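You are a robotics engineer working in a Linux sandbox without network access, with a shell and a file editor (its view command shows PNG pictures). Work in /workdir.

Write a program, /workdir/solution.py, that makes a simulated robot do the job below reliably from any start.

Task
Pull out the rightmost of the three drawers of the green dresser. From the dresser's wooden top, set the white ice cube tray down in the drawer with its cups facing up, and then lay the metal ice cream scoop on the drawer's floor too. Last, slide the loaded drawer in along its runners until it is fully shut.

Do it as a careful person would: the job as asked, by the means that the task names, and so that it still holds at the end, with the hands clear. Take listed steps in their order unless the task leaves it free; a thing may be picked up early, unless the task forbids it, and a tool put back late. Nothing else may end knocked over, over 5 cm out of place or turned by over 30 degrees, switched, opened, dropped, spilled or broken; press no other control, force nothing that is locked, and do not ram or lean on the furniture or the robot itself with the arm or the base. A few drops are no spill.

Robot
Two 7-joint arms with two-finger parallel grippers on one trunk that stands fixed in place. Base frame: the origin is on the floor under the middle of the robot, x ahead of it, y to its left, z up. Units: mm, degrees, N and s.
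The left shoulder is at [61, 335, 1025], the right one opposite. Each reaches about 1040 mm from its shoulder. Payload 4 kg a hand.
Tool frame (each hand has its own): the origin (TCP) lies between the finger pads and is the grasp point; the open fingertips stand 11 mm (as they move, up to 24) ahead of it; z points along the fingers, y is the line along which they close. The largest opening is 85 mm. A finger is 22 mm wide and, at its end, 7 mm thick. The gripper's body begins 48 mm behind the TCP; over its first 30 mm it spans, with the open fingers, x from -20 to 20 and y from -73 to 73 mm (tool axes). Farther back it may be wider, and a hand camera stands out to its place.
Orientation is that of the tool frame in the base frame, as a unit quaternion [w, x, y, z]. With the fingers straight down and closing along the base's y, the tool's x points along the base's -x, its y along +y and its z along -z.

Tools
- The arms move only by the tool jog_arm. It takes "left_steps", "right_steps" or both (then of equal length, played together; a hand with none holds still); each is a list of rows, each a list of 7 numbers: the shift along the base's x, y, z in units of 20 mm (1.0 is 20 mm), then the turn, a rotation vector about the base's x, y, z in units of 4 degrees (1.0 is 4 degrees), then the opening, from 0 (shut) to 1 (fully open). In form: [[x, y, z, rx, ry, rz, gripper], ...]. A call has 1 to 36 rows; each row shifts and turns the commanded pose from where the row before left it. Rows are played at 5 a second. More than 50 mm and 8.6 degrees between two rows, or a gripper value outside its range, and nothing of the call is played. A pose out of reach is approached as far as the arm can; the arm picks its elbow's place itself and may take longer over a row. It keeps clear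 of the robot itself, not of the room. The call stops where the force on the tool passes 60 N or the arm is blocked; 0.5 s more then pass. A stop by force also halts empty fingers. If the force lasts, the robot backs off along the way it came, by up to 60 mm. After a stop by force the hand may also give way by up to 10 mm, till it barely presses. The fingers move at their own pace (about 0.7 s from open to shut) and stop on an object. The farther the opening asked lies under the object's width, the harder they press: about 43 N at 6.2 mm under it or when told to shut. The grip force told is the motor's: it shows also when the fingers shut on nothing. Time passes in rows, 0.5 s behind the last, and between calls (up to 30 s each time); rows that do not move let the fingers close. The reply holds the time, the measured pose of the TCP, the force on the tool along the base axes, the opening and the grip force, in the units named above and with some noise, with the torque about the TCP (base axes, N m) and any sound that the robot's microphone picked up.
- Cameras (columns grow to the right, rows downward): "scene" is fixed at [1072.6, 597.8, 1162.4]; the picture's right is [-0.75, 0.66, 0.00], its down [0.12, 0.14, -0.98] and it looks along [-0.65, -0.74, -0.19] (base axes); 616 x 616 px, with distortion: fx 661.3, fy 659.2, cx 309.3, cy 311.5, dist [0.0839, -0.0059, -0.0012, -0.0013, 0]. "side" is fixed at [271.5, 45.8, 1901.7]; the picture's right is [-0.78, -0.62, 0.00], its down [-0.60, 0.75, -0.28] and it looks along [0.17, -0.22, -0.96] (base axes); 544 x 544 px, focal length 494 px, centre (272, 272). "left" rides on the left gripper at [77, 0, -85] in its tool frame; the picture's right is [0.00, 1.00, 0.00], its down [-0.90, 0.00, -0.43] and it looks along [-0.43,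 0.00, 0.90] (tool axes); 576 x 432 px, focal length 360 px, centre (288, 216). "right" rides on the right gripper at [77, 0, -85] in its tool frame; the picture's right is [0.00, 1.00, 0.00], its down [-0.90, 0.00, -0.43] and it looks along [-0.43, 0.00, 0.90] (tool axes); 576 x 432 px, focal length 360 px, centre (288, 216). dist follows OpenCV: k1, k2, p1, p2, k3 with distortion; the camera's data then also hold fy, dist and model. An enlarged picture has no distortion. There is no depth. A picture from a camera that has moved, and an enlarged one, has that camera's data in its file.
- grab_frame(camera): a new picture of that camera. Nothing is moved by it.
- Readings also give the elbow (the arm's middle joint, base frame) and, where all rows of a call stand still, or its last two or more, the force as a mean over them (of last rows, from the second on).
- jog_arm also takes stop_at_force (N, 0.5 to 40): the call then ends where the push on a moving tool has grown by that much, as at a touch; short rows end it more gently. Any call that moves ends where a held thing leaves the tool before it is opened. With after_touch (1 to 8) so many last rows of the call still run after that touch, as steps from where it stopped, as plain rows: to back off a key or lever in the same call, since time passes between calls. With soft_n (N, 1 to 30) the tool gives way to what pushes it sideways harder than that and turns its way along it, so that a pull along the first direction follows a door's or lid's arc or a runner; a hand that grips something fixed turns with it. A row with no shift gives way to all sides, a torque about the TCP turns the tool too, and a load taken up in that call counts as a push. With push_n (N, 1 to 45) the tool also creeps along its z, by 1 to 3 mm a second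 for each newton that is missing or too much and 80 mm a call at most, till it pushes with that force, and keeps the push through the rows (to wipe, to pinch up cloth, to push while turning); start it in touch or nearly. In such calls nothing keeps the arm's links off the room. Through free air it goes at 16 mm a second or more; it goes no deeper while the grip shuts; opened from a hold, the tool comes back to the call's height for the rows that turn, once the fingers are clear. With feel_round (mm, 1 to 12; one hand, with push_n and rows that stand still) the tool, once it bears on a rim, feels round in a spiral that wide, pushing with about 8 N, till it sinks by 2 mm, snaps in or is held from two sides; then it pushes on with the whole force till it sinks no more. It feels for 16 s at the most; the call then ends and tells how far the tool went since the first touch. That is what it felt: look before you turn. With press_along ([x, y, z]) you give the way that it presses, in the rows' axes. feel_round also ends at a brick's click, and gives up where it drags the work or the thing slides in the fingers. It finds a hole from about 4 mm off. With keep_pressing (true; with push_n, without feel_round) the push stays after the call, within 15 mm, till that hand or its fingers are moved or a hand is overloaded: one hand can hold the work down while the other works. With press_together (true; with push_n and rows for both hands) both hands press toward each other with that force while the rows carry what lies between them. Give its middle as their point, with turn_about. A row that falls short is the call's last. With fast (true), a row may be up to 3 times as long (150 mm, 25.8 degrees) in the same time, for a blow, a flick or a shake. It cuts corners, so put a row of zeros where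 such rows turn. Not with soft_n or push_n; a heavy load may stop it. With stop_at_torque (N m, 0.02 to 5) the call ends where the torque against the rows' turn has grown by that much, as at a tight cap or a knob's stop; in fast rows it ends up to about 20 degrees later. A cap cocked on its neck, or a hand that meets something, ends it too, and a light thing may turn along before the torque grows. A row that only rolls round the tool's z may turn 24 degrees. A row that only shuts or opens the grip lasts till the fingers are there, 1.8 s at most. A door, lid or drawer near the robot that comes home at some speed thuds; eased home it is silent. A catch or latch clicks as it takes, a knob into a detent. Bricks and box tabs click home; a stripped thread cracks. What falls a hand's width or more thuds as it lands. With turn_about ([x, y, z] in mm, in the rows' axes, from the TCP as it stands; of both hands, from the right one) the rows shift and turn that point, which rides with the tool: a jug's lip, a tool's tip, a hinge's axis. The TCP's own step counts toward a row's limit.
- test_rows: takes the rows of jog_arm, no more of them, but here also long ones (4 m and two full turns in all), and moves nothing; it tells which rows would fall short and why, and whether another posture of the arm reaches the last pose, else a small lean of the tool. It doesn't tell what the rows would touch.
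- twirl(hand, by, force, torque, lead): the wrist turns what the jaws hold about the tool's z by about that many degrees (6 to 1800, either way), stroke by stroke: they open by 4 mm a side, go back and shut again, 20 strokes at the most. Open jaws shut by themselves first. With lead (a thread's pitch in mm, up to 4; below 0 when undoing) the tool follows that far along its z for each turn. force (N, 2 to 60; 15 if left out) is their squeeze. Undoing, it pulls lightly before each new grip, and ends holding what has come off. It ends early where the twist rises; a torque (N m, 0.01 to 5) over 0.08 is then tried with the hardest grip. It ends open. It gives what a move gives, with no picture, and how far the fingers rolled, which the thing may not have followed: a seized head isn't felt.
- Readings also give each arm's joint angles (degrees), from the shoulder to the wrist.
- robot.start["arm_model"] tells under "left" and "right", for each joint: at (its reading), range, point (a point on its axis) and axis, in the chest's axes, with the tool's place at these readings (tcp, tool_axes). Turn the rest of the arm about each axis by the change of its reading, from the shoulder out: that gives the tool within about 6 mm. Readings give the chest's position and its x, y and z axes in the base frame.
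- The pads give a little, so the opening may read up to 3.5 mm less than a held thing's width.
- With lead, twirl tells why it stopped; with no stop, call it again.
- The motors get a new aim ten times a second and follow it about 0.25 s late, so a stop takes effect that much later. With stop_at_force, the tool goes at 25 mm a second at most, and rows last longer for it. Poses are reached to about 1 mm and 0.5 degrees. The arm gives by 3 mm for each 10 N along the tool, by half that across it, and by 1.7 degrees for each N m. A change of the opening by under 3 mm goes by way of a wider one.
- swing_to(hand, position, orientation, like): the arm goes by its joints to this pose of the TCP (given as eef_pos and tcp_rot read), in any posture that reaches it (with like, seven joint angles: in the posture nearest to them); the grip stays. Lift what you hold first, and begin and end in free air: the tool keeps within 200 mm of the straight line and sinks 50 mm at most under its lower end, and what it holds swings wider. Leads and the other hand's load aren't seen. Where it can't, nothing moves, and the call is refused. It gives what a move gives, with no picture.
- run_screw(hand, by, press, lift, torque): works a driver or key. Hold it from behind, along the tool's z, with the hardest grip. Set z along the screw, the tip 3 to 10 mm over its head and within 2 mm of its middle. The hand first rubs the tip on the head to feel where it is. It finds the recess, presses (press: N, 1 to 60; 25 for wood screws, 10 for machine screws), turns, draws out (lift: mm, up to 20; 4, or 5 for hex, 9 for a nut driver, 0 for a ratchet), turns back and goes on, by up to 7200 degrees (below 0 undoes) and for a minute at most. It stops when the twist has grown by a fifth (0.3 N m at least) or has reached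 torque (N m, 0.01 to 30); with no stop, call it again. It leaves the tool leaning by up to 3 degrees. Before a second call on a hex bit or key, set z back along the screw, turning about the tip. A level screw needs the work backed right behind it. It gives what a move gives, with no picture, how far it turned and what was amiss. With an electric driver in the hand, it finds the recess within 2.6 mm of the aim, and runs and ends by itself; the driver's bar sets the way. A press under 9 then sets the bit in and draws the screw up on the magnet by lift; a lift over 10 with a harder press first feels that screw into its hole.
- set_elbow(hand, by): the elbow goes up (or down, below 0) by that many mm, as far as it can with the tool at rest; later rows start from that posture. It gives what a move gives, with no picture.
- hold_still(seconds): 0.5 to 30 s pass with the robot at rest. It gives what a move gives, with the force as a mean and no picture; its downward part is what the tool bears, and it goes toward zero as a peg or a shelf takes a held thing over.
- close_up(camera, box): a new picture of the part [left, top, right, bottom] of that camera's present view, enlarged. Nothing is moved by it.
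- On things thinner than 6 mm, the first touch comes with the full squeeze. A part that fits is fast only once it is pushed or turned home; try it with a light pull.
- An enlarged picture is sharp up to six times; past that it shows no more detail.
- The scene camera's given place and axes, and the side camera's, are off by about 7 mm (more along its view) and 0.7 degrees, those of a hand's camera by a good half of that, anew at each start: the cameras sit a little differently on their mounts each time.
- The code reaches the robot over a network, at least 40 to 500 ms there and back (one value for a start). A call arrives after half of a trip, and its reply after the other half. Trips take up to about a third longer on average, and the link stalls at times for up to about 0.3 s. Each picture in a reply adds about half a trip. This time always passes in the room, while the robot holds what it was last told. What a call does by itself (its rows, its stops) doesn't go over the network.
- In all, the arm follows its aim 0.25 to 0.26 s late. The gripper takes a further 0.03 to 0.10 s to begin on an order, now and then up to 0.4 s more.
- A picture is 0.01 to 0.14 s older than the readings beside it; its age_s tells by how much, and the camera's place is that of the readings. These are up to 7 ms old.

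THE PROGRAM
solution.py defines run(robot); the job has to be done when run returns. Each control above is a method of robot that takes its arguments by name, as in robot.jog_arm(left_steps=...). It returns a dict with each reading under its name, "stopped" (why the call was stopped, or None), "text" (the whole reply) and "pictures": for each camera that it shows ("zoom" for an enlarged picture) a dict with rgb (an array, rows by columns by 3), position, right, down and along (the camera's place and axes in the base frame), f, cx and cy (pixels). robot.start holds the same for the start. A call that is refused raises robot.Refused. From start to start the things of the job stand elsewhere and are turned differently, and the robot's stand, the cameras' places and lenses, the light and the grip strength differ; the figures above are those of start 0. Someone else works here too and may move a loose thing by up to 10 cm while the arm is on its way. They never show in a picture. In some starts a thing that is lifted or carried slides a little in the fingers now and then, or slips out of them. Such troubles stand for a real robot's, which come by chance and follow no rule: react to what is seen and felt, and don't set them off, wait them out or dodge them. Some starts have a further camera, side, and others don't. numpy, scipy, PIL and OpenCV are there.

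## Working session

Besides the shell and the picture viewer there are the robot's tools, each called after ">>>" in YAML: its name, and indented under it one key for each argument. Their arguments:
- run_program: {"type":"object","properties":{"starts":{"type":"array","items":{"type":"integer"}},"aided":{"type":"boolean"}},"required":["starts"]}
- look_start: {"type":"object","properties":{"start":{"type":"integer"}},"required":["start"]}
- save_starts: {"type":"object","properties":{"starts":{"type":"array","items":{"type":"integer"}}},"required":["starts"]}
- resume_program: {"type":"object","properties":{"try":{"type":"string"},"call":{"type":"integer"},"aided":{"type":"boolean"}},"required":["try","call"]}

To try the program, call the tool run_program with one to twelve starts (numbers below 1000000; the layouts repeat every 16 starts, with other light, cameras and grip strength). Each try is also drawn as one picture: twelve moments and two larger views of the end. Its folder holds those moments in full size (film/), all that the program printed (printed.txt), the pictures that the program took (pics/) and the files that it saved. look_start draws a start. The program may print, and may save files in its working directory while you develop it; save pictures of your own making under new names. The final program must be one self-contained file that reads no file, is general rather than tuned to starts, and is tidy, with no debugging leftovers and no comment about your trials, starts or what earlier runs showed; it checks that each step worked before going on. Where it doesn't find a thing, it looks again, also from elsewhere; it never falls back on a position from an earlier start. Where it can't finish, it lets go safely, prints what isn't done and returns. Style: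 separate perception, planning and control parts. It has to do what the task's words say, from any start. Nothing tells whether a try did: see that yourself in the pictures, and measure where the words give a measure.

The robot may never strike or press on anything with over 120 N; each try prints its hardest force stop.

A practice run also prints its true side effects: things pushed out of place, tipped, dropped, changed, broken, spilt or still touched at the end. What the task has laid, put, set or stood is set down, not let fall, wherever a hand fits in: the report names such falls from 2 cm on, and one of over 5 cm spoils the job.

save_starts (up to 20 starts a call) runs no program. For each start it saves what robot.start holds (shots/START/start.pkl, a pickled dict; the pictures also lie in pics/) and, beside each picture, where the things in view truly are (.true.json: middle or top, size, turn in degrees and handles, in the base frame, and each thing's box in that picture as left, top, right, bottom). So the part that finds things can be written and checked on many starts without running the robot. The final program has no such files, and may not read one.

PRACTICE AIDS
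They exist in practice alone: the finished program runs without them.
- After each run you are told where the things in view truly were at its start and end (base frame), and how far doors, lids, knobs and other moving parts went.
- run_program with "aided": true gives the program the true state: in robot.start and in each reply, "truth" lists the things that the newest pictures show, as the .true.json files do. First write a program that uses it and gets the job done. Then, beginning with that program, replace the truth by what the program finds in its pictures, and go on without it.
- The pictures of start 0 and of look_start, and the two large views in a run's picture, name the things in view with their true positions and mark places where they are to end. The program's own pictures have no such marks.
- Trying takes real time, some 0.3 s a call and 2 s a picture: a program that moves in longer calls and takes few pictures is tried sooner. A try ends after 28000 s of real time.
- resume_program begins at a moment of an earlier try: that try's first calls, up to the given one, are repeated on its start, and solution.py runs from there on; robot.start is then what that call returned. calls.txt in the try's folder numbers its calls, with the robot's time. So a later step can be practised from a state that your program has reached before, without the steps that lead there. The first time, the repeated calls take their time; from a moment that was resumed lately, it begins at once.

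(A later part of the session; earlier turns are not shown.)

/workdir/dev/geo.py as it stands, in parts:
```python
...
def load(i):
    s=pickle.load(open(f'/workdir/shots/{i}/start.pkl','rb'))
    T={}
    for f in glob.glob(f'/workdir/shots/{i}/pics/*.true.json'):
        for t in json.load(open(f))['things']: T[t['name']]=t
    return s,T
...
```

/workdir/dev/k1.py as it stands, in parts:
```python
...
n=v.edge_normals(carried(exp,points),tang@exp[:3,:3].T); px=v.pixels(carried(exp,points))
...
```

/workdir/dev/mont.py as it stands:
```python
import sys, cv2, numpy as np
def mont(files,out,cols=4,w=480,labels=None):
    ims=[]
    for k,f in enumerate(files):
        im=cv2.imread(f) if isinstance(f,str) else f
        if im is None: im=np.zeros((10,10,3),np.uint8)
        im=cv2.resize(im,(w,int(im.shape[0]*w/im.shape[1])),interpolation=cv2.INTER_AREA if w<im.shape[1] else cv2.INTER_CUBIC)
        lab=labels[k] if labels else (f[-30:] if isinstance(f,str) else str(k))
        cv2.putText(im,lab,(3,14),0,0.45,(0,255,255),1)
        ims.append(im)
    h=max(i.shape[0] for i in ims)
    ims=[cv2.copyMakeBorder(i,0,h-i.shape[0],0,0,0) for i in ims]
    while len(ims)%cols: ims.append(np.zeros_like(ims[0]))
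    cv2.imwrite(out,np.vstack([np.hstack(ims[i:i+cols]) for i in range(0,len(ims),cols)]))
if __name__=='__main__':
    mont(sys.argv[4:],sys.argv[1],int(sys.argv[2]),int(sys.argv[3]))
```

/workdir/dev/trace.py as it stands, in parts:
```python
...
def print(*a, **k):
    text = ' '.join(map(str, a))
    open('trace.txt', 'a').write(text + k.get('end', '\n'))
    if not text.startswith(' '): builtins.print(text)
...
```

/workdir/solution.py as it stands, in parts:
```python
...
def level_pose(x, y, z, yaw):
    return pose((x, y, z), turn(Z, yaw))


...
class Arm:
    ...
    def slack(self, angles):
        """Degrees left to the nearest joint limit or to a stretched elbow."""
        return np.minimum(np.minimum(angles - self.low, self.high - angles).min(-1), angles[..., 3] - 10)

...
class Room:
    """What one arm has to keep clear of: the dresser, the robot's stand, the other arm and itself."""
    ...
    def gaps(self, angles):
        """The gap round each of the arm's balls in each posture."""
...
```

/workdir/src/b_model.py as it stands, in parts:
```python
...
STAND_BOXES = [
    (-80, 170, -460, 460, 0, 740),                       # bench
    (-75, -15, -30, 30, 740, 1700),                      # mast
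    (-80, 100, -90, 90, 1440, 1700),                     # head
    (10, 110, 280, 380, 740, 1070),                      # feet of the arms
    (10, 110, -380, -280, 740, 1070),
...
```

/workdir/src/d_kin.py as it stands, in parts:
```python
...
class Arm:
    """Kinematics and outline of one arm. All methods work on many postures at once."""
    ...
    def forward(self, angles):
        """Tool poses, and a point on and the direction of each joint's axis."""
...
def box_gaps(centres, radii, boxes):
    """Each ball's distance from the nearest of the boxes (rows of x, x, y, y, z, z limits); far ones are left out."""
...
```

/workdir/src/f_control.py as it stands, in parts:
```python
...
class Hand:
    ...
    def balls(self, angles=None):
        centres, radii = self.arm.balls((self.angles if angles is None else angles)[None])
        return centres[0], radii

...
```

View /tmp/k.png

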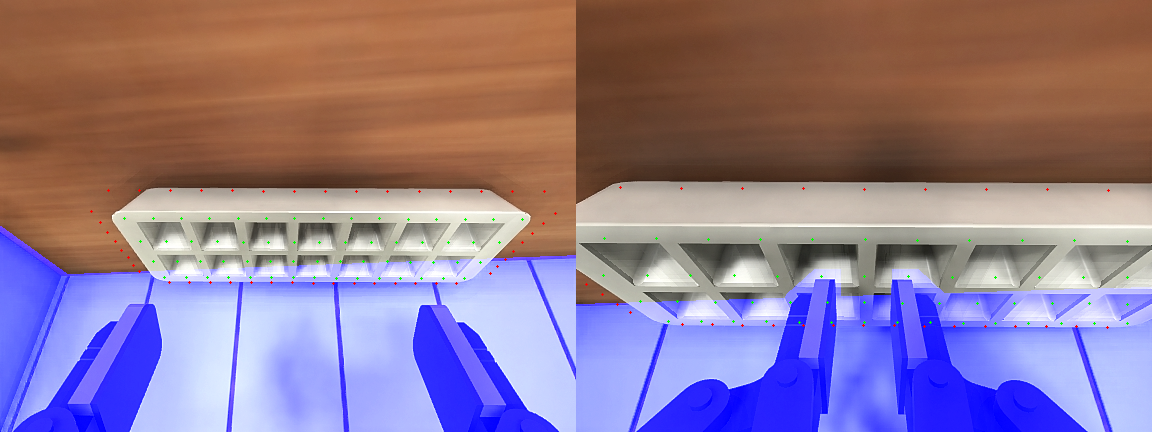

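```bash
cd /workdir; grep -E "^  \[(2[5-9]|3[0-9]|4[0-9]|5[0-9]|6[0-3]|7[0-9]|8[0-9]|11[5-9]|12[0-8]|14[0-9])\]|truth  tray" runs/013_start14/trace.txt | sed 's/stopped in row \([0-9]*\).*move/STOP\1/' | cut -c1-120 | uniq
```

```text
         truth  tray [ 83.  196.9 920.   18.8] tilt 0
  [26] t87 r [  77.4  131.8 1062.5] F[ 0.4 -0.5 -1.6] w85.2  swing x2 dq 4.8
  [27] t88 r [  77.4  131.9 1063.1] F[ 0.2  0.1 -0.9] w85.2  move ok off[0.1 0.2]
  [28] picture right [ 75.4  -0.9 -83.6]
         truth  tray [ 83.  196.9 920.   18.8] tilt 0
  [29] t94 r [ 73.  163.5 988.6] F[-1.   0.1 -0.8] w20.3  move ok off[0.7 0. ]
  [30] picture right [ 75.7  -0.9 -84. ]
         truth  tray [ 83.  196.9 920.   18.8] tilt 0
  [31] t96 r [ 73.5 164.6 988.9] F[ 0.1 -0.3 -0.2] w20.3  move ok off[1.7 0.1]
  [32] t98 r [ 72.1 167.2 954.7] F[-0.9 -0.5  1.1] w20.3  move ok off[1.1 0. ]
  [33] t99 r [ 72.1 167.2 955.7] F[ 0.2 -0.2  1.5] w4.8  grip 0
  [34] t102 r [ 72.6 166.8 997.2] F[-0.9 -1.2  0.8] w0.0  move ok off[1.  0.2]
  [35] t103 r [ 72.6 166.8 997.1] F[-0.8 -0.2  0.6] w20.0  grip 20
  [36] t105 r [  72.6  165.9 1032.7] F[ 0.2 -0.1  0.7] w20.0  move ok off[0.6 0.2]
  [37] t106 r [  73.4  162.3 1047.7] F[-0.9 -0.3 -0.7] w20.0  move ok off[2.3 0.2]
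  [38] t107 r [  73.5  162.4 1047.6] F[ 0.3  0.  -0.6] w84.7  grip 85
  [39] picture right [ 75.9  -1.  -83.7]
         truth  tray [ 83.  191.3 920.   19.8] tilt 0
  [42] t125 r [  72.4  150.2 1063. ] F[ 0.4  0.2 -0.5] w84.7  swing x2 dq 1.2
  [43] t125 r [  72.5  150.  1063.1] F[ 0.1  0.6 -0.1] w84.7  move ok off[0.3 0.2]
  [44] picture right [ 77.5   0.9 -83.4]
         truth  tray [ 83.  191.3 920.   19.8] tilt 0
  [45] t131 r [ 75.9 163.7 986.4] F[-0.9  0.7 -0.3] w19.8  move ok off[1.9 0.1]
  [46] picture right [ 77.8   1.  -83.3]
         truth  tray [ 83.  191.3 920.   19.8] tilt 0
  [47] t133 r [ 75.9 163.2 986.8] F[-0.5  0.   0.1] w19.8  move ok off[1.2 0.2]
  [48] t136 r [ 75.  164.2 952.1] F[-0.6 -0.1  0. ] w19.8  move ok off[1.3 0.2]
  [49] t137 r [ 74.6 163.9 952.1] F[-0.2  0.4  0.1] w4.6  grip 0
  [50] t139 r [ 73.  163.2 994.9] F[ 0.3  0.4 -0.9] w4.6  move ok off[1.7 0.2]
  [51] t146 r [ 56.3   5.  995.7] F[ 0.  -0.5 -1.1] w4.6  move ok off[1.1 0.1]
  [52] t151 r [  7.4 -95.1 994.5] F[-0.2 -0.3 -0.8] w4.6  move ok off[0.5 0.3]
  [53] t161 r [  6.6 -95.3 762.7] F[ 0.2 -0.4 -0.6] w4.6  move ok off[1.  0.3]
  [54] t163 r [ 37.4 -81.3 761.9] F[ 0.1  1.2 -0.9] w4.6  move ok off[2.  0.3]
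  [55] t164 r [ 36.9 -81.5 745.5] F[ 0.4 -0.4 -0.3] w4.6 STOP6 SHORT off[32.5  0.3]
  [56] t166 r [ 36.5 -83.  740.1] F[-0.5 -0.1  0.9] w4.6 STOP5 SHORT off[27.1  0.2]
  [57] t167 r [ 38. -81. 745.] F[ 0.1 -0.2  0.3] w4.6  move ok off[1.3 0.1]
  [58] t168 r [ 38.2 -82.6 762.9] F[-0.1 -0.4 -0.4] w4.6  move ok off[0.9 0.2]
  [59] t170 r [  7.  -94.4 761.6] F[ 0.3 -0.8 -0.7] w4.6  move ok off[1.6 0.1]
  [60] t180 r [  9.6 -93.1 995.1] F[-0.1 -0.9 -1. ] w4.6  move ok off[2.9 0.5]
  [61] t185 r [ 57.1   5.3 995.7] F[-0.2  0.2 -1.4] w4.6  move ok off[1.8 0.3]
  [62] t192 r [ 76.8 162.7 993. ] F[-0.6 -0.1 -0.5] w4.6  move ok off[2.9 0.3]
  [63] t194 r [ 75.9 163.3 975. ] F[-0.4  1.3 -0.9] w4.6 STOP7 SHORT off[287.    0.2]
         truth  tray [ 85.1 190.6 920.   19.8] tilt 0
  [70] t210 r [  76.2  150.4 1062.6] F[-0.2  0.   0.5] w85.3  move ok off[0.6 0.3]
  [71] picture right [ 77.8   0.6 -83.5]
         truth  tray [ 85.1 190.6 920.   19.8] tilt 0
  [72] t215 r [ 76.7 162.9 986.2] F[-0.7 -0.6  0.1] w20.2  move ok off[0.8 0.3]
  [73] picture right [ 77.7   0.8 -83.2]
         truth  tray [ 85.1 190.6 920.   19.8] tilt 0
  [74] t218 r [ 76.5 162.7 986.6] F[-0.1  0.2  0.1] w20.2  move ok off[0.5 0.2]
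  [75] t221 r [ 76.  161.8 952.3] F[ 0.2 -1.  -0.3] w20.2  move ok off[1.2 0.3]
  [76] t222 r [ 75.9 162.7 952.5] F[-0.3  0.1  0.8] w4.7  grip 0
  [77] t224 r [ 74.2 162.  994.7] F[-0.1  0.2 -1.4] w4.7  move ok off[2.5 0.1]
  [78] t231 r [ 58.4   5.9 994.2] F[ 0.3  0.1 -0.9] w4.7  move ok off[1.  0.1]
  [79] t236 r [  7.2 -94.5 996. ] F[ 0.2  0.6 -1. ] w4.7  move ok off[1.1 0.1]
  [80] t246 r [  6.5 -93.8 761.2] F[-0.5 -0.1 -1.7] w4.7  move ok off[2.3 0.1]
  [81] t247 r [ 37.5 -82.9 762.2] F[ 0.3  0.1 -0.3] w4.7  move ok off[0.8 0.2]
  [82] t250 r [ 36.6 -82.6 720.5] F[-0.8 -0.5  1.1] w4.7 STOP13 SHORT off[7.6 0.3]
  [83] t251 r [ 36.6 -82.6 720.5] F[-0.5 -0.2  0.9] w20.0  grip 20
  [84] t253 r [ 37.3 -82.  757.2] F[ 0.1  0.2 -0.2] w20.0  move ok off[1.1 0. ]
  [85] t254 r [ 38.7 -82.5 763.6] F[-0.3  0.6 -0.1] w20.0  move ok off[1.5 0.3]
  [86] t256 r [  7.7 -94.3 764. ] F[ 0.  -0.2  0.3] w20.0  move ok off[1.2 0.4]
  [87] t266 r [  7.7 -94.2 996.1] F[ 0.1  0.2 -0.8] w20.0  move ok off[1.3 0.3]
  [88] t269 r [   8.2  -93.7 1050.7] F[-0.2  0.9 -0.5] w20.0  move ok off[1.6 0.3]
  [89] t270 r [   8.   -94.1 1050.5] F[-0.7  0.3  0.2] w85.0  grip 85
         truth  tray [ 54.5 -59.6 688.   -0.2] tilt 0
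  [115] t332 r [-175.1  286.5  950.3] F[-0.3 -0.2  0.3] w42.0  move ok off[0.6 0.2]
  [116] t333 r [-175.1  286.3  951.4] F[ 0.3 -0.3 -0.7] w26.1  grip 0
  [117] t335 r [-174.9  286.7  993.3] F[-0.6  0.2 -1.3] w26.1  move ok off[1.3 0.1]
  [118] t341 r [-116.6  170.6  992.4] F[ 0.5  0.2 -1.4] w26.1  move ok off[1.8 0.2]
  [119] t348 r [ 11.   84.7 991.6] F[-0.5 -0.6 -2. ] w26.1  move ok off[2.1 0.1]
  [120] t349 r [ 10.8  84.8 991.6] F[ 0.1 -0.5 -1.7] w26.1  move ok off[2.1 0.1]
  [121] t349 r [ 10.8  84.8 991.6] F[ 0.4 -0.3 -0.8] w26.1  move ok off[2.1 0.1]
  [122] t352 r [ 10.6  84.8 958.7] F[0.1 0.2 0.5] w24.3 STOP11 SHORT off[16.4  0.1]
  [123] t354 r [ 10.9  84.5 958.6] F[-0.8 -0.1  0. ] w24.3 STOP4 SHORT off[16.2  0.4]
  [124] t354 r [ 10.7  84.3 958.7] F[0. 0. 0.] w24.3  move ok off[0.5 0.5]
  [125] t356 r [ 10.6  81.9 991.4] F[-0.2 -0.2 -0.6] w24.3  move ok off[1.7 0.4]
  [126] t357 r [ 10.7  81.9 991.1] F[ 0.2 -0.5 -1.3] w24.3  move ok off[2.  0.4]
  [127] t358 r [ 10.7  81.9 991.1] F[ 0.3 -1.4 -1.3] w24.3  move ok off[2.  0.4]
  [128] t364 r [-118.2  168.4  991.8] F[ 0.6 -0.7 -1.8] w24.3  move ok off[1.8 0.6]
         truth  tray [ 54.5 -59.6 688.   -0.2] tilt 0
  [140] picture right [ 75.2  -0.6 -84.3]
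         truth  tray [ 54.5 -59.6 688.   -0.2] tilt 0
  [141] t395 r [-171.1  271.4  976.2] F[ 1.   0.3 -1.2] w42.7  move ok off[0.7 0.2]
  [142] t397 r [-180.8  292.8  950.4] F[-0.2 -0.5 -0.1] w42.5  move ok off[0.9 0.1]
  [143] t398 r [-180.9  292.8  950.9] F[0.9 0.4 0.6] w27.8  grip 0
  [144] t401 r [-180.8  293.   991.9] F[-0.1  0.9 -1.8] w27.8  move ok off[1.1 0.1]
  [145] t407 r [-119.6  168.7  992.4] F[-0.7  0.4 -0.5] w27.8  move ok off[1.  0.1]
  [146] t414 r [  8.4  82.7 992.6] F[-0.3 -0.1 -1.3] w27.8  move ok off[1.5 0.3]
  [147] t414 r [  8.1  82.6 992.6] F[ 0.5  0.2 -1.7] w27.8  move ok off[1.8 0.3]
  [148] t415 r [  8.1  82.6 992.6] F[ 0.6 -0.6 -1.8] w27.8  move ok off[1.8 0.3]
  [149] t418 r [  7.5  83.8 950.9] F[0.2 0.  0.2] w27.8 STOP13 SHORT off[8.8 0.3]
         truth  tray [ 54.5 -59.6 688.   -0.2] tilt 0
         truth  tray [ 54.7 208.3 688.   -0.2] tilt 0
```

```bash
cd /workdir/dev; cat > k6.py <<'E'
from lib import *
M=pickle.load(open('../runs/013_start7/model.pkl','rb')); arm=Arm(M,'right')
def show(q,tag):
    q=np.array([q],float); t,j,_=arm.forward(q); c,r=arm.balls(q)
    print(tag,q[0],'elbow',j[0,3],'wrist',j[0,5],'tcp',t[0,:3,3],'standgap',box_gaps(c[:,2:],r[2:],STAND_BOXES).min().round())
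show([72.6,58.6,108.2,65.4,36.4,110.8,-110.2],'flip like')
show([-110.9,-56.9,-76.5,62,37.5,112.3,-111.9],'flip got ')
show([86.4,54.5,107.9,85.1,-48.6,98.9,-33.2],'from     ')
show([83.1,82.1,166.9,80.6,-16.9,90.8,-40.6],'refused  ')
show([84.4, 55.2, 106.2, 90.8, 12.5, 105.9, -105.0],'012 48')
show([90.9, 48.2, 99.0, 86.9, 32.5, 99.0, -84.7],'012 50')
rows=[]
for f in glob.glob('../runs/01[123]*/look*.pkl'):
    L=pickle.load(open(f,'rb')); h=L['camera']; R=L['readings']; e=R[h+'_elbow']; rows.append((abs(e[1]) if (e[1]<0)==(h=='right') else -abs(e[1]),h,e,R[h+'_joint angles'],f[8:]))
rows.sort(key=lambda r:r[0]); seen=set()
for r in rows:
    k=(r[1],tuple(np.round(np.array(r[2])/40)))
    if k not in seen and r[0]<60: seen.add(k); print(r[1:])
E
python3 k6.py; grep -B8 -A3 "\[69\] swing" ../runs/013_start4/trace.txt | cut -c1-150
```

```text
flip like [  72.6   58.6  108.2   65.4   36.4  110.8 -110.2] elbow [ 181.3   11.8 1238.8] wrist [ 462.9   -4.8 1377.8] tcp [ 318.2 -278.3 1382. ] standgap 81.0
flip got  [-110.9  -56.9  -76.5   62.    37.5  112.3 -111.9] elbow [ 177.2    6.2 1249.3] wrist [ 463.5   -4.9 1378.8] tcp [ 318.7 -278.5 1381.6] standgap 82.0
from      [ 86.4  54.5 107.9  85.1 -48.6  98.9 -33.2] elbow [  95.3   14.7 1264.1] wrist [ 392.8  -34.4 1353.2] tcp [ 432.2  -72.  1048.5] standgap 42.0
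refused   [ 83.1  82.1 166.9  80.6 -16.9  90.8 -40.6] elbow [ 127.8   82.  1081.1] wrist [ 205.1   82.3 1385.9] tcp [ 267.  -220.4 1368. ] standgap 58.0
012 48 [  84.4   55.2  106.2   90.8   12.5  105.9 -105. ] elbow [ 107.4   16.2 1259.8] wrist [ 404.8  -63.2 1324.2] tcp [ 276.9 -310.7 1189.3] standgap 54.0
012 50 [ 90.9  48.2  99.   86.9  32.5  99.  -84.7] elbow [  67.6  -11.8 1300.5] wrist [ 378.9  -22.7 1343.6] tcp [ 324.1 -322.  1287. ] standgap 15.0
('right', [121.3, 17.7, 1250.8], [81.9, 56.7, 95.3, 65.5, -44.7, 95.5, -51.8], '013_start15/look050.pkl')
('right', [96.7, 11.2, 1262.6], [86.4, 54.5, 107.9, 85.1, -48.6, 98.9, -33.2], '013_start7/look070.pkl')
('right', [148.7, 10.6, 1260.8], [76.6, 56.4, -24.7, 96.1, 63.7, 81.0, -13.1], '012_start2/look113.pkl')
('right', [177.2, 5.8, 1247.6], [-110.9, -56.9, -76.5, 62.0, 37.5, 112.3, -111.9], '013_start4/look070.pkl')
('left', [70.3, 10.8, 1293.1], [89.9, 49.5, 68.6, 71.3, -22.8, 52.4, -36.2], '013_start11/look088.pkl')
('right', [203.5, -45.0, 1299.3], [-119.1, -48.6, -95.1, 68.9, -33.7, 98.6, 56.7], '013_start10/look072.pkl')
('right', [161.5, -59.6, 1326.4], [72.4, 42.9, 88.2, 80.7, -37.5, 87.4, -34.8], '013_start4/look043.pkl')
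         settle  tray [ 52.7 -72.6 688.    0.3] close 0.94 share 0.80
      spot  tray z688 -> [ 52.7 -72.6 688.    0.3] exp [ 55.  -73.1 688.    0. ]
  [67] picture right [ 76.1  -1.2 -83.7]
         truth  tray [ 53.  -73.7 688.    0. ] tilt 0
         truth scoop [-157.8  217.6  920.  -140. ] tilt 0
      spot scoop z920 -> None
         settle scoop [-198.5 -100.2  688.    75.2] close 0.52 share 0.36
      spot scoop z688 -> None
      [69] swing like [  72.6   58.6  108.2   65.4   36.4  110.8 -110.2] dq [-183.5 -115.5 -184.7   -3.4    1.1    1.5   -1.7] []
Trouble: the right arm did not swing as planned
  [70] picture right [ 75.4   0.1 -84.8]
         truth  tray [ 53.  -73.7 688.    0. ] tilt 0
```

View /workdir/runs/013_start7/film.png

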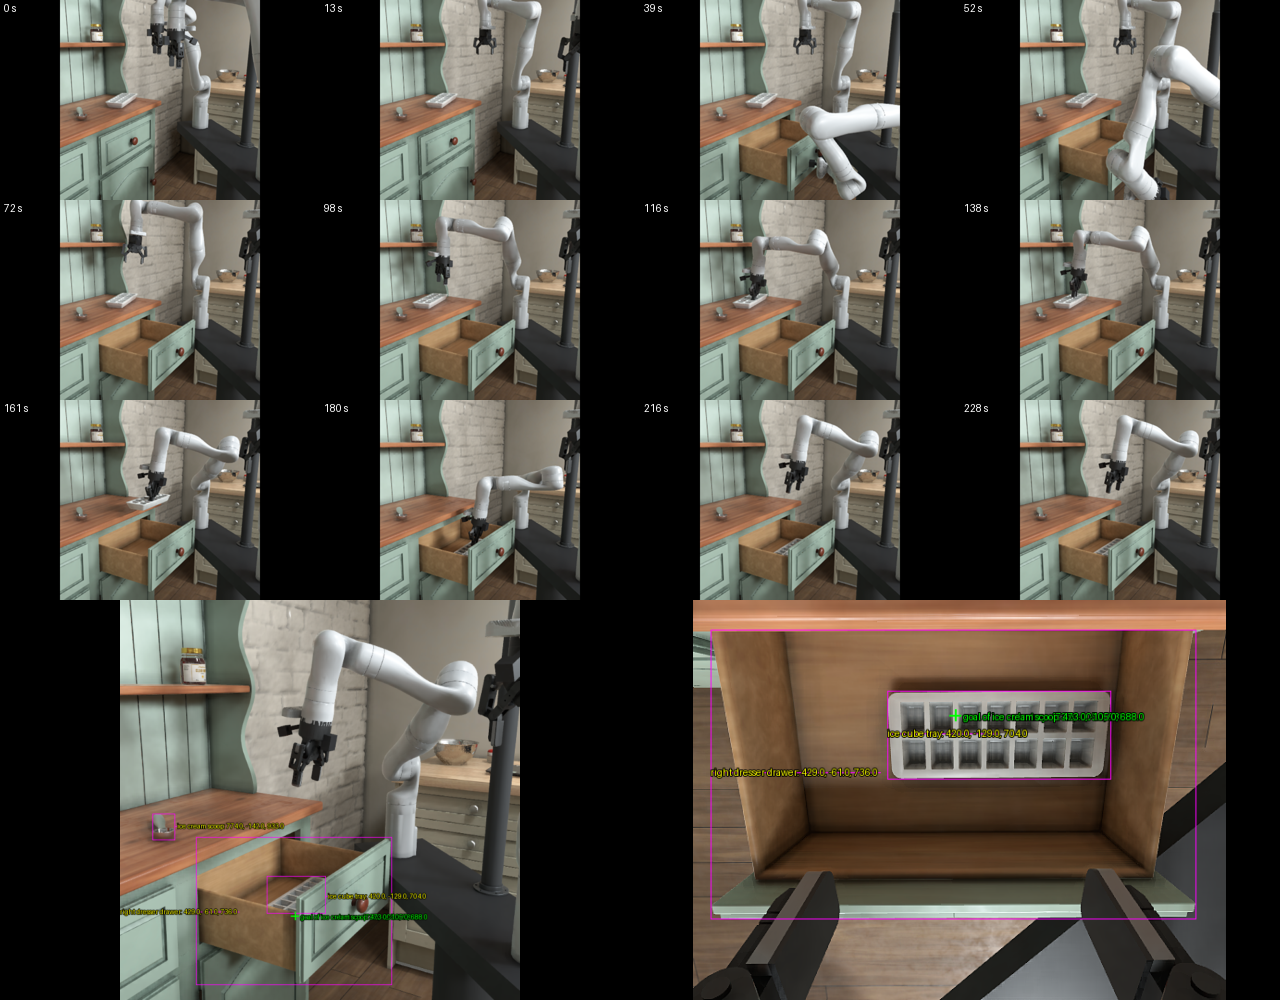

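```bash
cd /workdir; cat src/[a-d]_*.py > solution.py; python3 - <<'E' >> solution.py
import pickle
M=pickle.load(open('runs/013_start7/model.pkl','rb'))
print('M=',repr(M))
print('''
np.set_printoptions(precision=1,suppress=True,linewidth=200)
def run(robot):
    arm=Arm(M,'right'); q0=np.array(robot.start['right_joint angles']); print(q0, robot.start['left_joint angles'], robot.start['left_elbow'])
    def sw(q):
        g=arm.forward(np.array([q],float))[0][0]; x,y,z,w=Rotation.from_matrix(g[:3,:3]).as_quat().tolist()
        try:
            r=robot.swing_to(hand='right',position=g[:3,3].tolist(),orientation=[w,x,y,z],like=list(map(float,q)))
            print('ok ',np.array(q),'dq',np.array(r['right_joint angles'])-q,'elbow',r['right_elbow'],'t',r['time_s'])
        except robot.Refused as e: print('REF',np.array(q),str(e)[:60])
    q1=np.array([83.1,82.1,166.9,80.6,-16.9,90.8,-40.6])
    if q0[1]>53 and q0[4]<-40:
        for f in (1,.25,.5,.6,.7,.8,.9,1): sw(q0+f*(q1-q0))
        sw(q0)
        for dq in ([0,-8,0,0,0,0,0],[-10,0,0,0,0,0,0],[0,0,-15,0,0,0,0]): sw(q1+dq); sw(q0)
''')
E
```

```text
(no output)
```

>>> resume_program:
  try: "013_start7"
  call: 70

```text
start 7: the program ran to its end; ended at 216 s after 15 calls; force stops 0; side effects: none; picture: runs/014_start7/film.png
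truly, at the start (base frame, mm): right dresser drawer middle [617.0, -250.0, 736.0], slid to 0.0 (shut 0.0, open 280.0); ice cube tray middle [543.0, -352.0, 936.0], turned 62.0 degrees; ice cream scoop middle [774.0, -142.0, 933.0], turned 96.0 degrees; honey jar middle [668.0, -456.0, 1307.0], turned -135.0 degrees; lid middle [668.0, -456.0, 1351.0], turned -135.0 degrees
truly, at the end (base frame, mm): right dresser drawer middle [429.0, -61.0, 736.0], slid to 266.8 (shut 0.0, open 280.0); ice cube tray middle [422.0, -131.0, 704.0], turned 45.0 degrees; right dresser drawer top [473.0, -105.0, 688.0], turned -135.0 degrees; ice cream scoop middle [774.0, -142.0, 933.0], turned 96.0 degrees
truly, parts that move: right dresser drawer slides from 0 (shut) to 280 (open) mm: 0 at the start, 0 to 266.8 on the way, 266.8 at the end; right dresser door turns from 0 (shut) to 100 (open) degrees: 0 at the start, 0 to 0 on the way, 0 at the end
[ 86.4  54.  107.1  85.1 -48.1  98.4 -33.6] [-3.5, -10.5, 27.9, 86.4, 5.1, 102.6, 2.2] [-15.1, 335.4, 1441.1]
REF [ 83.1  82.1 166.9  80.6 -16.9  90.8 -40.6] it found no way there; nothing moved
ok  [ 85.6  61.  122.   84.  -40.3  96.5 -35.4] dq [-0.3  0.2  0.4  0.  -0.4  0.3  0.5] elbow [108.3, 36.6, 1222.8] t 197.7
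ok  [ 84.8  68.  137.   82.8 -32.5  94.6 -37.1] dq [ 2.7 -2.6 -4.2  0.1  4.  -2.5 -4.2] elbow [92.0, 55.2, 1194.5] t 199.2
ok  [ 84.4  70.9 143.   82.4 -29.4  93.8 -37.8] dq [ 4.6 -4.2 -7.   0.1  6.6 -3.6 -6.6] elbow [81.6, 58.9, 1185.6] t 200.4
ok  [ 84.1  73.7 149.   81.9 -26.3  93.1 -38.5] dq [ 23.4 -45.6 -67.5   0.5  64.4   5.  -66.3] elbow [10.2, -134.8, 1391.8] t 204.5
ok  [ 83.8  76.5 154.9  81.5 -23.1  92.3 -39.2] dq [ 29.  -42.5 -63.9   0.8  62.4   7.1 -64.8] elbow [-22.0, -103.0, 1369.5] t 205.7
REF [ 83.4  79.3 160.9  81.  -20.   91.6 -39.9] it found no way there; nothing moved
REF [ 83.1  82.1 166.9  80.6 -16.9  90.8 -40.6] it found no way there; nothing moved
ok  [ 86.4  54.  107.1  85.1 -48.1  98.4 -33.6] dq [ 0.6 -2.  -2.8 -0.3  2.4 -2.1 -2.2] elbow [91.9, 3.3, 1280.2] t 212.6
REF [ 83.1  74.1 166.9  80.6 -16.9  90.8 -40.6] it found no way there; nothing moved
ok  [ 86.4  54.  107.1  85.1 -48.1  98.4 -33.6] dq [ 0.6 -2.  -2.8 -0.2  2.4 -2.1 -2.2] elbow [91.9, 3.3, 1280.2] t 213.7
REF [ 73.1  82.1 166.9  80.6 -16.9  90.8 -40.6] it found no way there; nothing moved
ok  [ 86.4  54.  107.1  85.1 -48.1  98.4 -33.6] dq [ 0.6 -2.  -2.8 -0.2  2.4 -2.1 -2.2] elbow [91.9, 3.3, 1280.2] t 214.8
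REF [ 83.1  82.1 151.9  80.6 -16.9  90.8 -40.6] it found no way there; nothing moved
ok  [ 86.4  54.  107.1  85.1 -48.1  98.4 -33.6] dq [ 0.6 -2.  -2.8 -0.2  2.4 -2.1 -2.2] elbow [91.9, 3.3, 1280.2] t 215.9
```

```bash
cd /workdir; cat src/[a-d]_*.py > solution.py; python3 - <<'E' >> solution.py
import pickle
M=pickle.load(open('runs/013_start4/model.pkl','rb'))
print('M=',repr(M))
print('''
np.set_printoptions(precision=1,suppress=True,linewidth=200)
def run(robot):
    arm=Arm(M,'right'); q0=np.array(robot.start['right_joint angles']); print(q0, robot.start['right_elbow'],robot.start['right_eef_pos'], robot.start['left_elbow'])
    def sw(q):
        g=arm.forward(np.array([q],float))[0][0]; x,y,z,w=Rotation.from_matrix(g[:3,:3]).as_quat().tolist()
        try:
            r=robot.swing_to(hand='right',position=g[:3,3].tolist(),orientation=[w,x,y,z],like=list(map(float,q)))
            print('ok ',np.array(q),'dq',np.array(r['right_joint angles'])-q,'elbow',r['right_elbow'],r['right_eef_pos'],'t',r['time_s'])
        except robot.Refused as e: print('REF',np.array(q),str(e)[:60])
    q1=np.array([72.6,58.6,108.2,65.4,36.4,110.8,-110.2])
    for f in (.25,.5,.75,1): sw(q0+f*(q1-q0))
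    sw(q0); sw(q1); sw(q0)
''')
E
```

```text
(no output)
```

>>> resume_program:
  try: "013_start4"
  call: 68

```text
start 4: the program ran to its end; ended at 234 s after 7 calls; force stops 0; side effects: none; picture: runs/015_start4/film.png
truly, at the start (base frame, mm): right dresser drawer middle [582.0, -214.0, 736.0], slid to 0.0 (shut 0.0, open 280.0); ice cube tray middle [533.0, -333.0, 936.0], turned -134.0 degrees; ice cream scoop middle [742.0, -150.0, 933.0], turned 85.0 degrees; honey jar middle [633.0, -421.0, 1307.0], turned -135.0 degrees; lid middle [633.0, -421.0, 1351.0], turned -135.0 degrees
truly, at the end (base frame, mm): right dresser drawer middle [423.0, -55.0, 736.0], slid to 225.5 (shut 0.0, open 280.0); ice cube tray middle [387.0, -94.0, 704.0], turned -135.0 degrees; right dresser drawer top [467.0, -99.0, 688.0], turned -135.0 degrees; ice cream scoop middle [742.0, -150.0, 933.0], turned 85.0 degrees; honey jar middle [633.0, -421.0, 1307.0], turned -135.0 degrees; lid middle [633.0, -421.0, 1351.0], turned -135.0 degrees
truly, parts that move: right dresser drawer slides from 0 (shut) to 280 (open) mm: 0 at the start, 0 to 225.5 on the way, 225.5 at the end; right dresser door turns from 0 (shut) to 100 (open) degrees: 0 at the start, 0 to 0 on the way, 0 at the end
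[  79.4   47.4   97.8   76.3   -0.3  100.9 -122.7] [130.9, -24.0, 1304.5] [407.3, -275.7, 1172.5] [24.4, 285.6, 1441.1]
ok  [  77.7   50.2  100.4   73.6    8.9  103.4 -119.6] dq [ 0.  -0.2 -0.2 -0.2  0.   0.2 -0.1] elbow [142.9, -13.9, 1292.8] [391.4, -300.0, 1225.0] t 204.5
ok  [  76.    53.   103.    70.8   18.   105.8 -116.5] dq [  0.5  -6.  -10.   -0.2   6.6   2.9  -7.5] elbow [143.9, -29.2, 1307.0] [370.7, -310.4, 1280.1] t 206.3
ok  [  74.3   55.8  105.6   68.1   27.2  108.3 -113.3] dq [ 0.9 -4.3 -7.3 -0.1  4.9  2.7 -5.1] elbow [157.7, -9.2, 1283.1] [345.3, -302.9, 1333.5] t 207.7
ok  [  72.6   58.6  108.2   65.4   36.4  110.8 -110.2] dq [ 0.   0.1  0.5 -0.3 -0.4  0.   0.3] elbow [181.3, 11.6, 1241.4] [318.1, -278.3, 1382.4] t 209.1
ok  [  79.4   47.4   97.8   76.3   -0.3  100.9 -122.7] dq [ 0.1  0.5  0.5  0.2 -0.2 -0.2  0.2] elbow [133.6, -20.8, 1303.4] [407.6, -275.5, 1171.9] t 212.0
ok  [  72.6   58.6  108.2   65.4   36.4  110.8 -110.2] dq [-183.4 -115.5 -184.8   -3.2    1.5    1.5   -1.7] elbow [174.5, 7.8, 1249.1] [317.8, -278.7, 1382.4] t 224.2
ok  [  79.4   47.4   97.8   76.3   -0.3  100.9 -122.7] dq [ 0.2 -0.2  0.   0.1  0.  -0.2 -0.3] elbow [130.8, -23.6, 1306.9] [407.4, -275.2, 1172.0] t 234.1
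```

```bash
cd /workdir; cat src/[a-d]_*.py > solution.py; python3 - <<'E' >> solution.py
import pickle
M=pickle.load(open('runs/013_start4/model.pkl','rb'))
print('M=',repr(M))
print('''
import pickle
def run(robot):
    arm=Arm(M,'right'); left=Arm(M,'left'); q=np.array(robot.start['right_joint angles']); c,r=left.balls(np.array([robot.start['left_joint angles']]))
    room=Room(arm,level_pose(476,-108,0,-135),226,(c[0],r)); rng=np.random.default_rng(1); log=[]; v=np.zeros(7)
    for k in range(260):
        for _ in range(300):
            w=0.7*v+rng.normal(0,4,7); n=q+w; t,j,_a=arm.forward(n[None])
            if room.gaps(n[None]).min()>40 and arm.slack(n)>8 and (j[0,3,1]>-110 or j[0,3,1]>arm.forward(q[None])[1][0,3,1]+5) and t[0,2,3]>1050: break
            v=v*0.5
        else: break
        v=w; g=t[0]; x,y,z,w=Rotation.from_matrix(g[:3,:3]).as_quat().tolist()
        try:
            rep=robot.swing_to(hand='right',position=g[:3,3].tolist(),orientation=[w,x,y,z],like=n.tolist()); got=np.array(rep['right_joint angles'])
        except robot.Refused: got=None; v=-v
        log.append((q,n,got))
        if got is not None: q=got
    pickle.dump(log,open('walk.pkl','wb'))
''')
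E
```

```text
(no output)
```

>>> resume_program:
  try: "013_start4"
  call: 68

```text
start 4: the program ran to its end; ended at 610 s after 260 calls; force stops 0; side effects: none; picture: runs/016_start4/film.png
truly, at the start (base frame, mm): right dresser drawer middle [582.0, -214.0, 736.0], slid to 0.0 (shut 0.0, open 280.0); ice cube tray middle [533.0, -333.0, 936.0], turned -134.0 degrees; ice cream scoop middle [742.0, -150.0, 933.0], turned 85.0 degrees; honey jar middle [633.0, -421.0, 1307.0], turned -135.0 degrees; lid middle [633.0, -421.0, 1351.0], turned -135.0 degrees
truly, at the end (base frame, mm): right dresser drawer middle [423.0, -55.0, 736.0], slid to 225.5 (shut 0.0, open 280.0); ice cube tray middle [387.0, -94.0, 704.0], turned -135.0 degrees; right dresser drawer top [467.0, -99.0, 688.0], turned -135.0 degrees; ice cream scoop middle [742.0, -150.0, 933.0], turned 85.0 degrees
truly, parts that move: right dresser drawer slides from 0 (shut) to 280 (open) mm: 0 at the start, 0 to 225.5 on the way, 225.5 at the end; middle dresser drawer slides from 0 (shut) to 280 (open) mm: 0 at the start, 0 to 0 on the way, 0 at the end
```

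```bash
cd /workdir/dev; cat > k7.py <<'E'
from lib import *
M=pickle.load(open('../runs/013_start4/model.pkl','rb')); arm=Arm(M,'right')
log=pickle.load(open(sorted(glob.glob('../runs/*/walk.pkl'))[-1],'rb')); print(len(log))
ok=[]
for q,n,g in log:
    t,j,_=arm.forward(n[None]); d=np.inf if g is None else np.abs(g-n).max()
    if d>2.5: print('%5.1f'%d,n.round(),'elbow',j[0,3].round(),'wrist',j[0,5].round(),'tcp',t[0,:3,3].round())
    else: ok.append(j[0,3])
ok=np.array(ok); print(len(ok),ok.min(0),ok.max(0)); print(ok[ok[:,1]>-10].round()[::3].tolist())
E
python3 k7.py
```

```text
260
 14.8 [  84.   60.  104.   64.    7.   99. -128.] elbow [ 111.   34. 1230.] wrist [ 394.   96. 1352.] tcp [ 444. -195. 1258.]
  6.4 [  84.   61.   94.   51.   12.   98. -141.] elbow [ 111.   38. 1223.] wrist [ 369.  182. 1329.] tcp [ 492.  -96. 1268.]
  3.4 [  84.   64.  103.   31.    9.  107. -141.] elbow [ 116.   47. 1204.] wrist [ 301.  257. 1348.] tcp [ 461.   -8. 1329.]
  5.5 [  84.   84.  102.   62.   -7.  107. -165.] elbow [ 120.   85. 1065.] wrist [ 407.  194. 1134.] tcp [ 438. -109. 1079.]
  3.8 [  82.   68.   89.   81.   23.  106. -143.] elbow [ 129.   56. 1177.] wrist [ 443.   62. 1187.] tcp [ 361. -236. 1187.]
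  2.7 [  79.   62.   90.   78.   18.   77. -119.] elbow [ 145.   36. 1215.] wrist [ 458.   37. 1242.] tcp [ 528. -262. 1202.]
  5.1 [ 79.  57.  90.  72.  72.  97. -94.] elbow [ 137.   19. 1247.] wrist [ 447.   46. 1295.] tcp [ 397. -193. 1484.]
  6.2 [ 81.  57.  90.  73.  84.  96. -90.] elbow [ 125.   22. 1247.] wrist [ 434.   58. 1291.] tcp [ 385. -137. 1527.]
  2.9 [ 64.  62.  84.  72.  95.  89. -82.] elbow [ 235.    3. 1214.] wrist [ 547.  -34. 1225.] tcp [ 520. -153. 1509.]
  7.2 [  73.   85.   99.   81.  140.   81. -120.] elbow [ 197.   67. 1053.] wrist [ 505.   21. 1097.] tcp [ 553.  240. 1310.]
  3.9 [  76.   90.   93.   66.  163.   63. -114.] elbow [ 171.   76. 1016.] wrist [ 480.  134. 1022.] tcp [ 564.  421. 1101.]
  3.1 [  83.   89.   89.   65.  163.   65. -113.] elbow [ 124.   86. 1028.] wrist [ 422.  185. 1019.] tcp [ 464.  478. 1110.]
  2.6 [  81.   82.   84.   76.  165.   60. -112.] elbow [ 137.   80. 1080.] wrist [ 449.  113. 1055.] tcp [ 583.  373. 1157.]
  3.8 [  76.   85.   73.   76.  155.   56. -100.] elbow [ 173.   75. 1054.] wrist [475.  87. 967.] tcp [ 669.  307. 1063.]
  3.6 [ 78.  82.  69.  79. 153.  60. -98.] elbow [ 156.   76. 1080.] wrist [451.  93. 974.] tcp [ 644.  306. 1088.]
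  2.7 [  77.   98.   53.   30.  132.   81. -107.] elbow [164.  72. 958.] wrist [342. 292. 820.] tcp [ 395.  465. 1071.]
  3.3 [  73.   93.   49.   21.  125.   81. -103.] elbow [188.  70. 996.] wrist [349. 323. 901.] tcp [ 436.  428. 1179.]
  3.2 [ 67.  96.  49.  21. 134.  64. -93.] elbow [232.  52. 979.] wrist [419. 280. 871.] tcp [ 535.  468. 1088.]
  3.8 [ 66.  86.  54.  21. 145.  67. -88.] elbow [ 239.   50. 1047.] wrist [440. 287. 996.] tcp [ 470.  470. 1243.]
  3.8 [ 54.  89.  51.  20. 144.  76. -97.] elbow [ 312.    7. 1025.] wrist [549. 202. 955.] tcp [ 601.  352. 1221.]
  4.9 [  50.   91.   49.   21.  144.   79. -104.] elbow [ 339.  -15. 1015.] wrist [589. 157. 935.] tcp [ 652.  291. 1207.]
  3.1 [  51.   87.   46.   26.  137.   83. -109.] elbow [ 331.   -8. 1042.] wrist [585. 157. 959.] tcp [ 668.  239. 1246.]
  4.0 [ 56.  68. 102. 104. 127.  98. -92.] elbow [ 289.  -12. 1179.] wrist [ 487. -255. 1204.] tcp [ 493. -160. 1498.]
  8.2 [ 55.  64. 109. 105. 126. 105. -93.] elbow [ 292.  -26. 1202.] wrist [ 461. -286. 1252.] tcp [ 416. -159. 1531.]
  3.0 [ 56.  61. 102. 101. 135. 109. -92.] elbow [ 277.  -28. 1222.] wrist [ 485. -263. 1246.] tcp [ 456. -122. 1520.]
  3.3 [  67.   57.   74.   98.  156.   88. -157.] elbow [ 211.   -7. 1248.] wrist [ 490. -113. 1149.] tcp [ 632.   16. 1392.]
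  3.0 [  73.   49.   64.   96.  155.   89. -155.] elbow [ 162.  -26. 1298.] wrist [ 448.  -40. 1167.] tcp [ 575.   72. 1426.]
  3.7 [  75.   51.   48.   95.  148.   76. -145.] elbow [ 155.  -11. 1283.] wrist [ 403.   38. 1097.] tcp [ 617.  147. 1293.]
  4.7 [  78.   46.   45.   97.  145.   69. -151.] elbow [ 128.  -33. 1315.] wrist [ 367.   52. 1129.] tcp [ 608.  149. 1297.]
  5.5 [  79.   44.   45.   94.  147.   68. -152.] elbow [ 123.  -41. 1324.] wrist [ 364.   64. 1151.] tcp [ 593.  171. 1329.]
  4.8 [  75.   48.   43.   90.  149.   68. -154.] elbow [ 151.  -29. 1304.] wrist [ 396.   65. 1131.] tcp [ 622.  180. 1308.]
  4.3 [  66.   51.   41.   86.  155.   63. -158.] elbow [ 203.  -33. 1287.] wrist [ 455.   37. 1113.] tcp [ 697.  159. 1262.]
  4.4 [  59.   56.   40.   86.  151.   62. -159.] elbow [ 246.  -31. 1255.] wrist [ 494.   -2. 1064.] tcp [ 763.   84. 1190.]
  2.6 [  57.   57.   41.   90.  154.   63. -164.] elbow [ 260.  -36. 1250.] wrist [ 499.  -37. 1046.] tcp [ 776.   49. 1155.]
  4.5 [  58.   54.   36.   88.  160.   64. -166.] elbow [ 246.  -44. 1271.] wrist [ 482.   -3. 1067.] tcp [ 738.  124. 1186.]
  4.1 [  58.   54.   29.   84.  164.   58. -162.] elbow [ 247.  -44. 1271.] wrist [ 473.   38. 1070.] tcp [ 724.  193. 1164.]
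  3.4 [  57.   54.   21.   84.  157.   51. -156.] elbow [ 252.  -48. 1271.] wrist [ 453.   60. 1055.] tcp [ 725.  201. 1097.]
  4.4 [  53.   52.   20.   84.  151.   46. -149.] elbow [ 265.  -69. 1284.] wrist [ 470.   38. 1072.] tcp [ 759.  146. 1089.]
  4.5 [  56.   47.   19.   73.  143.   45. -137.] elbow [ 236.  -79. 1313.] wrist [ 460.   88. 1167.] tcp [ 741.  187. 1250.]
  3.9 [  58.   45.   19.   70.  133.   49. -130.] elbow [ 224.  -78. 1319.] wrist [ 444.  110. 1195.] tcp [ 728.  180. 1296.]
  3.1 [ 66.  67. 103.  23. 154.  40. -31.] elbow [ 229.   21. 1185.] wrist [ 444.  207. 1320.] tcp [ 456.  462. 1495.]
  2.5 [ 55.  45. 105.  36. 140.  36.  -2.] elbow [ 246.  -89. 1316.] wrist [ 481.  -68. 1524.] tcp [ 550.   28. 1810.]
  7.5 [ 84.  56. 101.  85. 167.  56.  -1.] elbow [ 108.   18. 1257.] wrist [ 415.  -20. 1316.] tcp [ 568.  134. 1536.]
  5.7 [ 76.  44. 101.  84. 156.  72.   8.] elbow [ 146.  -46. 1323.] wrist [ 440. -138. 1386.] tcp [ 507.  -53. 1676.]
  4.3 [ 68.  45.  34.  28. 151.  36.  14.] elbow [ 177.  -55. 1321.] wrist [ 354.  182. 1428.] tcp [ 471.  310. 1684.]
215 [ 105.7 -106.3  957.9] [ 369.9   86.2 1344.6]
[[125.0, -7.0, 1286.0], [143.0, 41.0, 1205.0], [162.0, 38.0, 1202.0], [222.0, 41.0, 1142.0], [240.0, 14.0, 1187.0], [185.0, -5.0, 1261.0], [144.0, 62.0, 1153.0], [135.0, 64.0, 1152.0], [141.0, 65.0, 1147.0], [166.0, 47.0, 1180.0], [226.0, 17.0, 1195.0], [260.0, 18.0, 1151.0], [145.0, 57.0, 1167.0], [174.0, 69.0, 1097.0], [113.0, 71.0, 1141.0], [220.0, 24.0, 1186.0], [140.0, 70.0, 1129.0], [137.0, 68.0, 1138.0], [130.0, 32.0, 1228.0], [179.0, -9.0, 1269.0], [254.0, 20.0, 1155.0], [222.0, 53.0, 1090.0], [191.0, 68.0, 986.0], [155.0, 77.0, 1072.0], [175.0, 75.0, 1045.0], [232.0, 53.0, 993.0], [273.0, 32.0, 1059.0], [142.0, 52.0, 1182.0], [167.0, 51.0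, 1170.0], [145.0, 64.0, 1146.0], [131.0, 73.0, 1122.0], [123.0, 86.0, 1018.0], [113.0, 85.0, 1072.0], [253.0, 16.0, 1167.0], [210.0, 4.0, 1233.0], [205.0, 9.0, 1228.0], [164.0, -8.0, 1275.0], [248.0, 9.0, 1189.0]]
```

```bash
cd /workdir; grep -B14 -m1 "PLAN none" runs/013_start15/trace.txt | cut -c1-150; cat dev/p1.py
```

```text
  [41] t146 r [   7.1 -118.2 1048.3] F[ 0.  -0.4  0.5] w19.9  move ok off[1.6 0.5]
  [42] t148 r [   7.2 -117.8 1047.9] F[0.3 0.2 0.8] w85.3  grip 85
  [43] picture right [ 76.5   0.9 -83.4]
         truth  tray [ 55.4 -59.1 688.  179.8] tilt 0
         truth scoop [-37.4  99.6 920.  -42.2] tilt 0
         settle  tray [ 58.1 -61.1 688.   -0.1] close 0.94 share 1.00
         settle  tray [ 58.1 -61.1 688.   -0.1] close 0.94 share 1.00
      spot  tray z688 -> [ 58.1 -61.1 688.   -0.1] exp [ 55.  -61.6 688.    0. ]
  [44] picture right [ 76.5   0.9 -83.4]
         truth  tray [ 55.4 -59.1 688.  179.8] tilt 0
         truth scoop [-37.4  99.6 920.  -42.2] tilt 0
      spot scoop z920 -> None
         settle scoop [ 116.3 -129.8  688.   174. ] close 0.75 share 0.83
      spot scoop z688 -> [ 116.3 -129.8  688.   174. ]
      PLAN none (cpu 4)
from lib import *
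import multiprocessing as mp
def rests(s,D,arms):
    q={h:np.array(s[h+'_joint angles']) for h in arms}
    for h in arms:
        o='left' if h=='right' else 'right'; c,r=arms[o].balls(q[o][None]); R=Room(arms[h],D,0,(c[0],r))
        p=choose_plan(rest_options(h),{h:(q[h],R,R)}); q[h]=p.route[-1]
    return q
def mk(arms,q,D,tp,tr):
    out={}
    for h in arms:
        o='left' if h=='right' else 'right'; c,r=arms[o].balls(q[o][None])
        out[h]=(q[h],Room(arms[h],D,tp,(c[0],r)),Room(arms[h],D,tr,(c[0],r)))
    return out
def desc(p):
    if p is None: return 'NONE'
    t=p.option.detail; g=t.grasp; f=t.frames
    return '%s cost %.0f(opt %.0f) %s g%.0f tcp%s point%s clos%s entry%s goal%s route%d'%(p.hand,p.cost,p.option.cost,'DRAWER' if t.stowed else 'stage',g.cost,g.tool[:2,3].round(),(np.degrees(np.arcsin(g.tool[:2,2]))).round(),np.abs(g.tool[:2,1]).argmax(),np.r_[f[3][:2,3],yaw_of(f[3])].round(),np.r_[f[-1][:2,3],yaw_of(f[-1])].round(),len(p.route))
def one(i):
    s,T,D,arms,V=setup(i,()); out=[]; t0=time.time()
    q=rests(s,D,arms); tr=greatest_travel(D)
    p=choose_plan(knob_options(D,0,[tr,tr-10]),mk(arms,q,D,0,0)); p2=choose_plan(knob_options(D,tr,[0]),mk(arms,q,D,0,tr))
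    lens=inverse(toolof(s,'left'))@View(s['pictures']['left']).camera
    p3=choose_plan(look_options(D,lens,(-70,-60,1400),(-70,130,920)),mk(arms,q,D,tr,tr))
    out.append('%d travel %d open %s %.0f %s %d| shut %s %.0f %s| look %s %.0f %.0f  t%.0f'%(i,tr,p.hand,p.cost,p.option.detail[0][:3,2],p.option.detail[1],p2.hand,p2.cost,p2.option.detail[0][:3,2],p3.hand,p3.cost,p3.option.cost,time.time()-t0))
    F={th.name:inverse(D)@level_pose(*T[th.name]['centre'][:2],920,T[th.name]['yaw']) for th in (TRAY,SCOOP)}
    for th,ot in ((TRAY,SCOOP),(SCOOP,TRAY)):
        for k in range(3):
            t0=time.time(); c=Carrier(th,F[th.name],tr,[(carried(F[ot.name],ot.balls[:,:3]),ot.balls[:,3])])
            p=c.plan(D,mk(arms,q,D,tr,tr)); out.append('   %s %s t%.0f'%(th.name[-5:],desc(p),time.time()-t0))
            if p is None: break
            F[th.name]=p.option.detail.frames[-1]
            if p.option.detail.stowed: break
    return '\n'.join(out)
if __name__=='__main__':
    with mp.Pool(2) as pool:
        for r in pool.imap(one,[int(a) for a in sys.argv[1:]]): print(r,flush=True)
```

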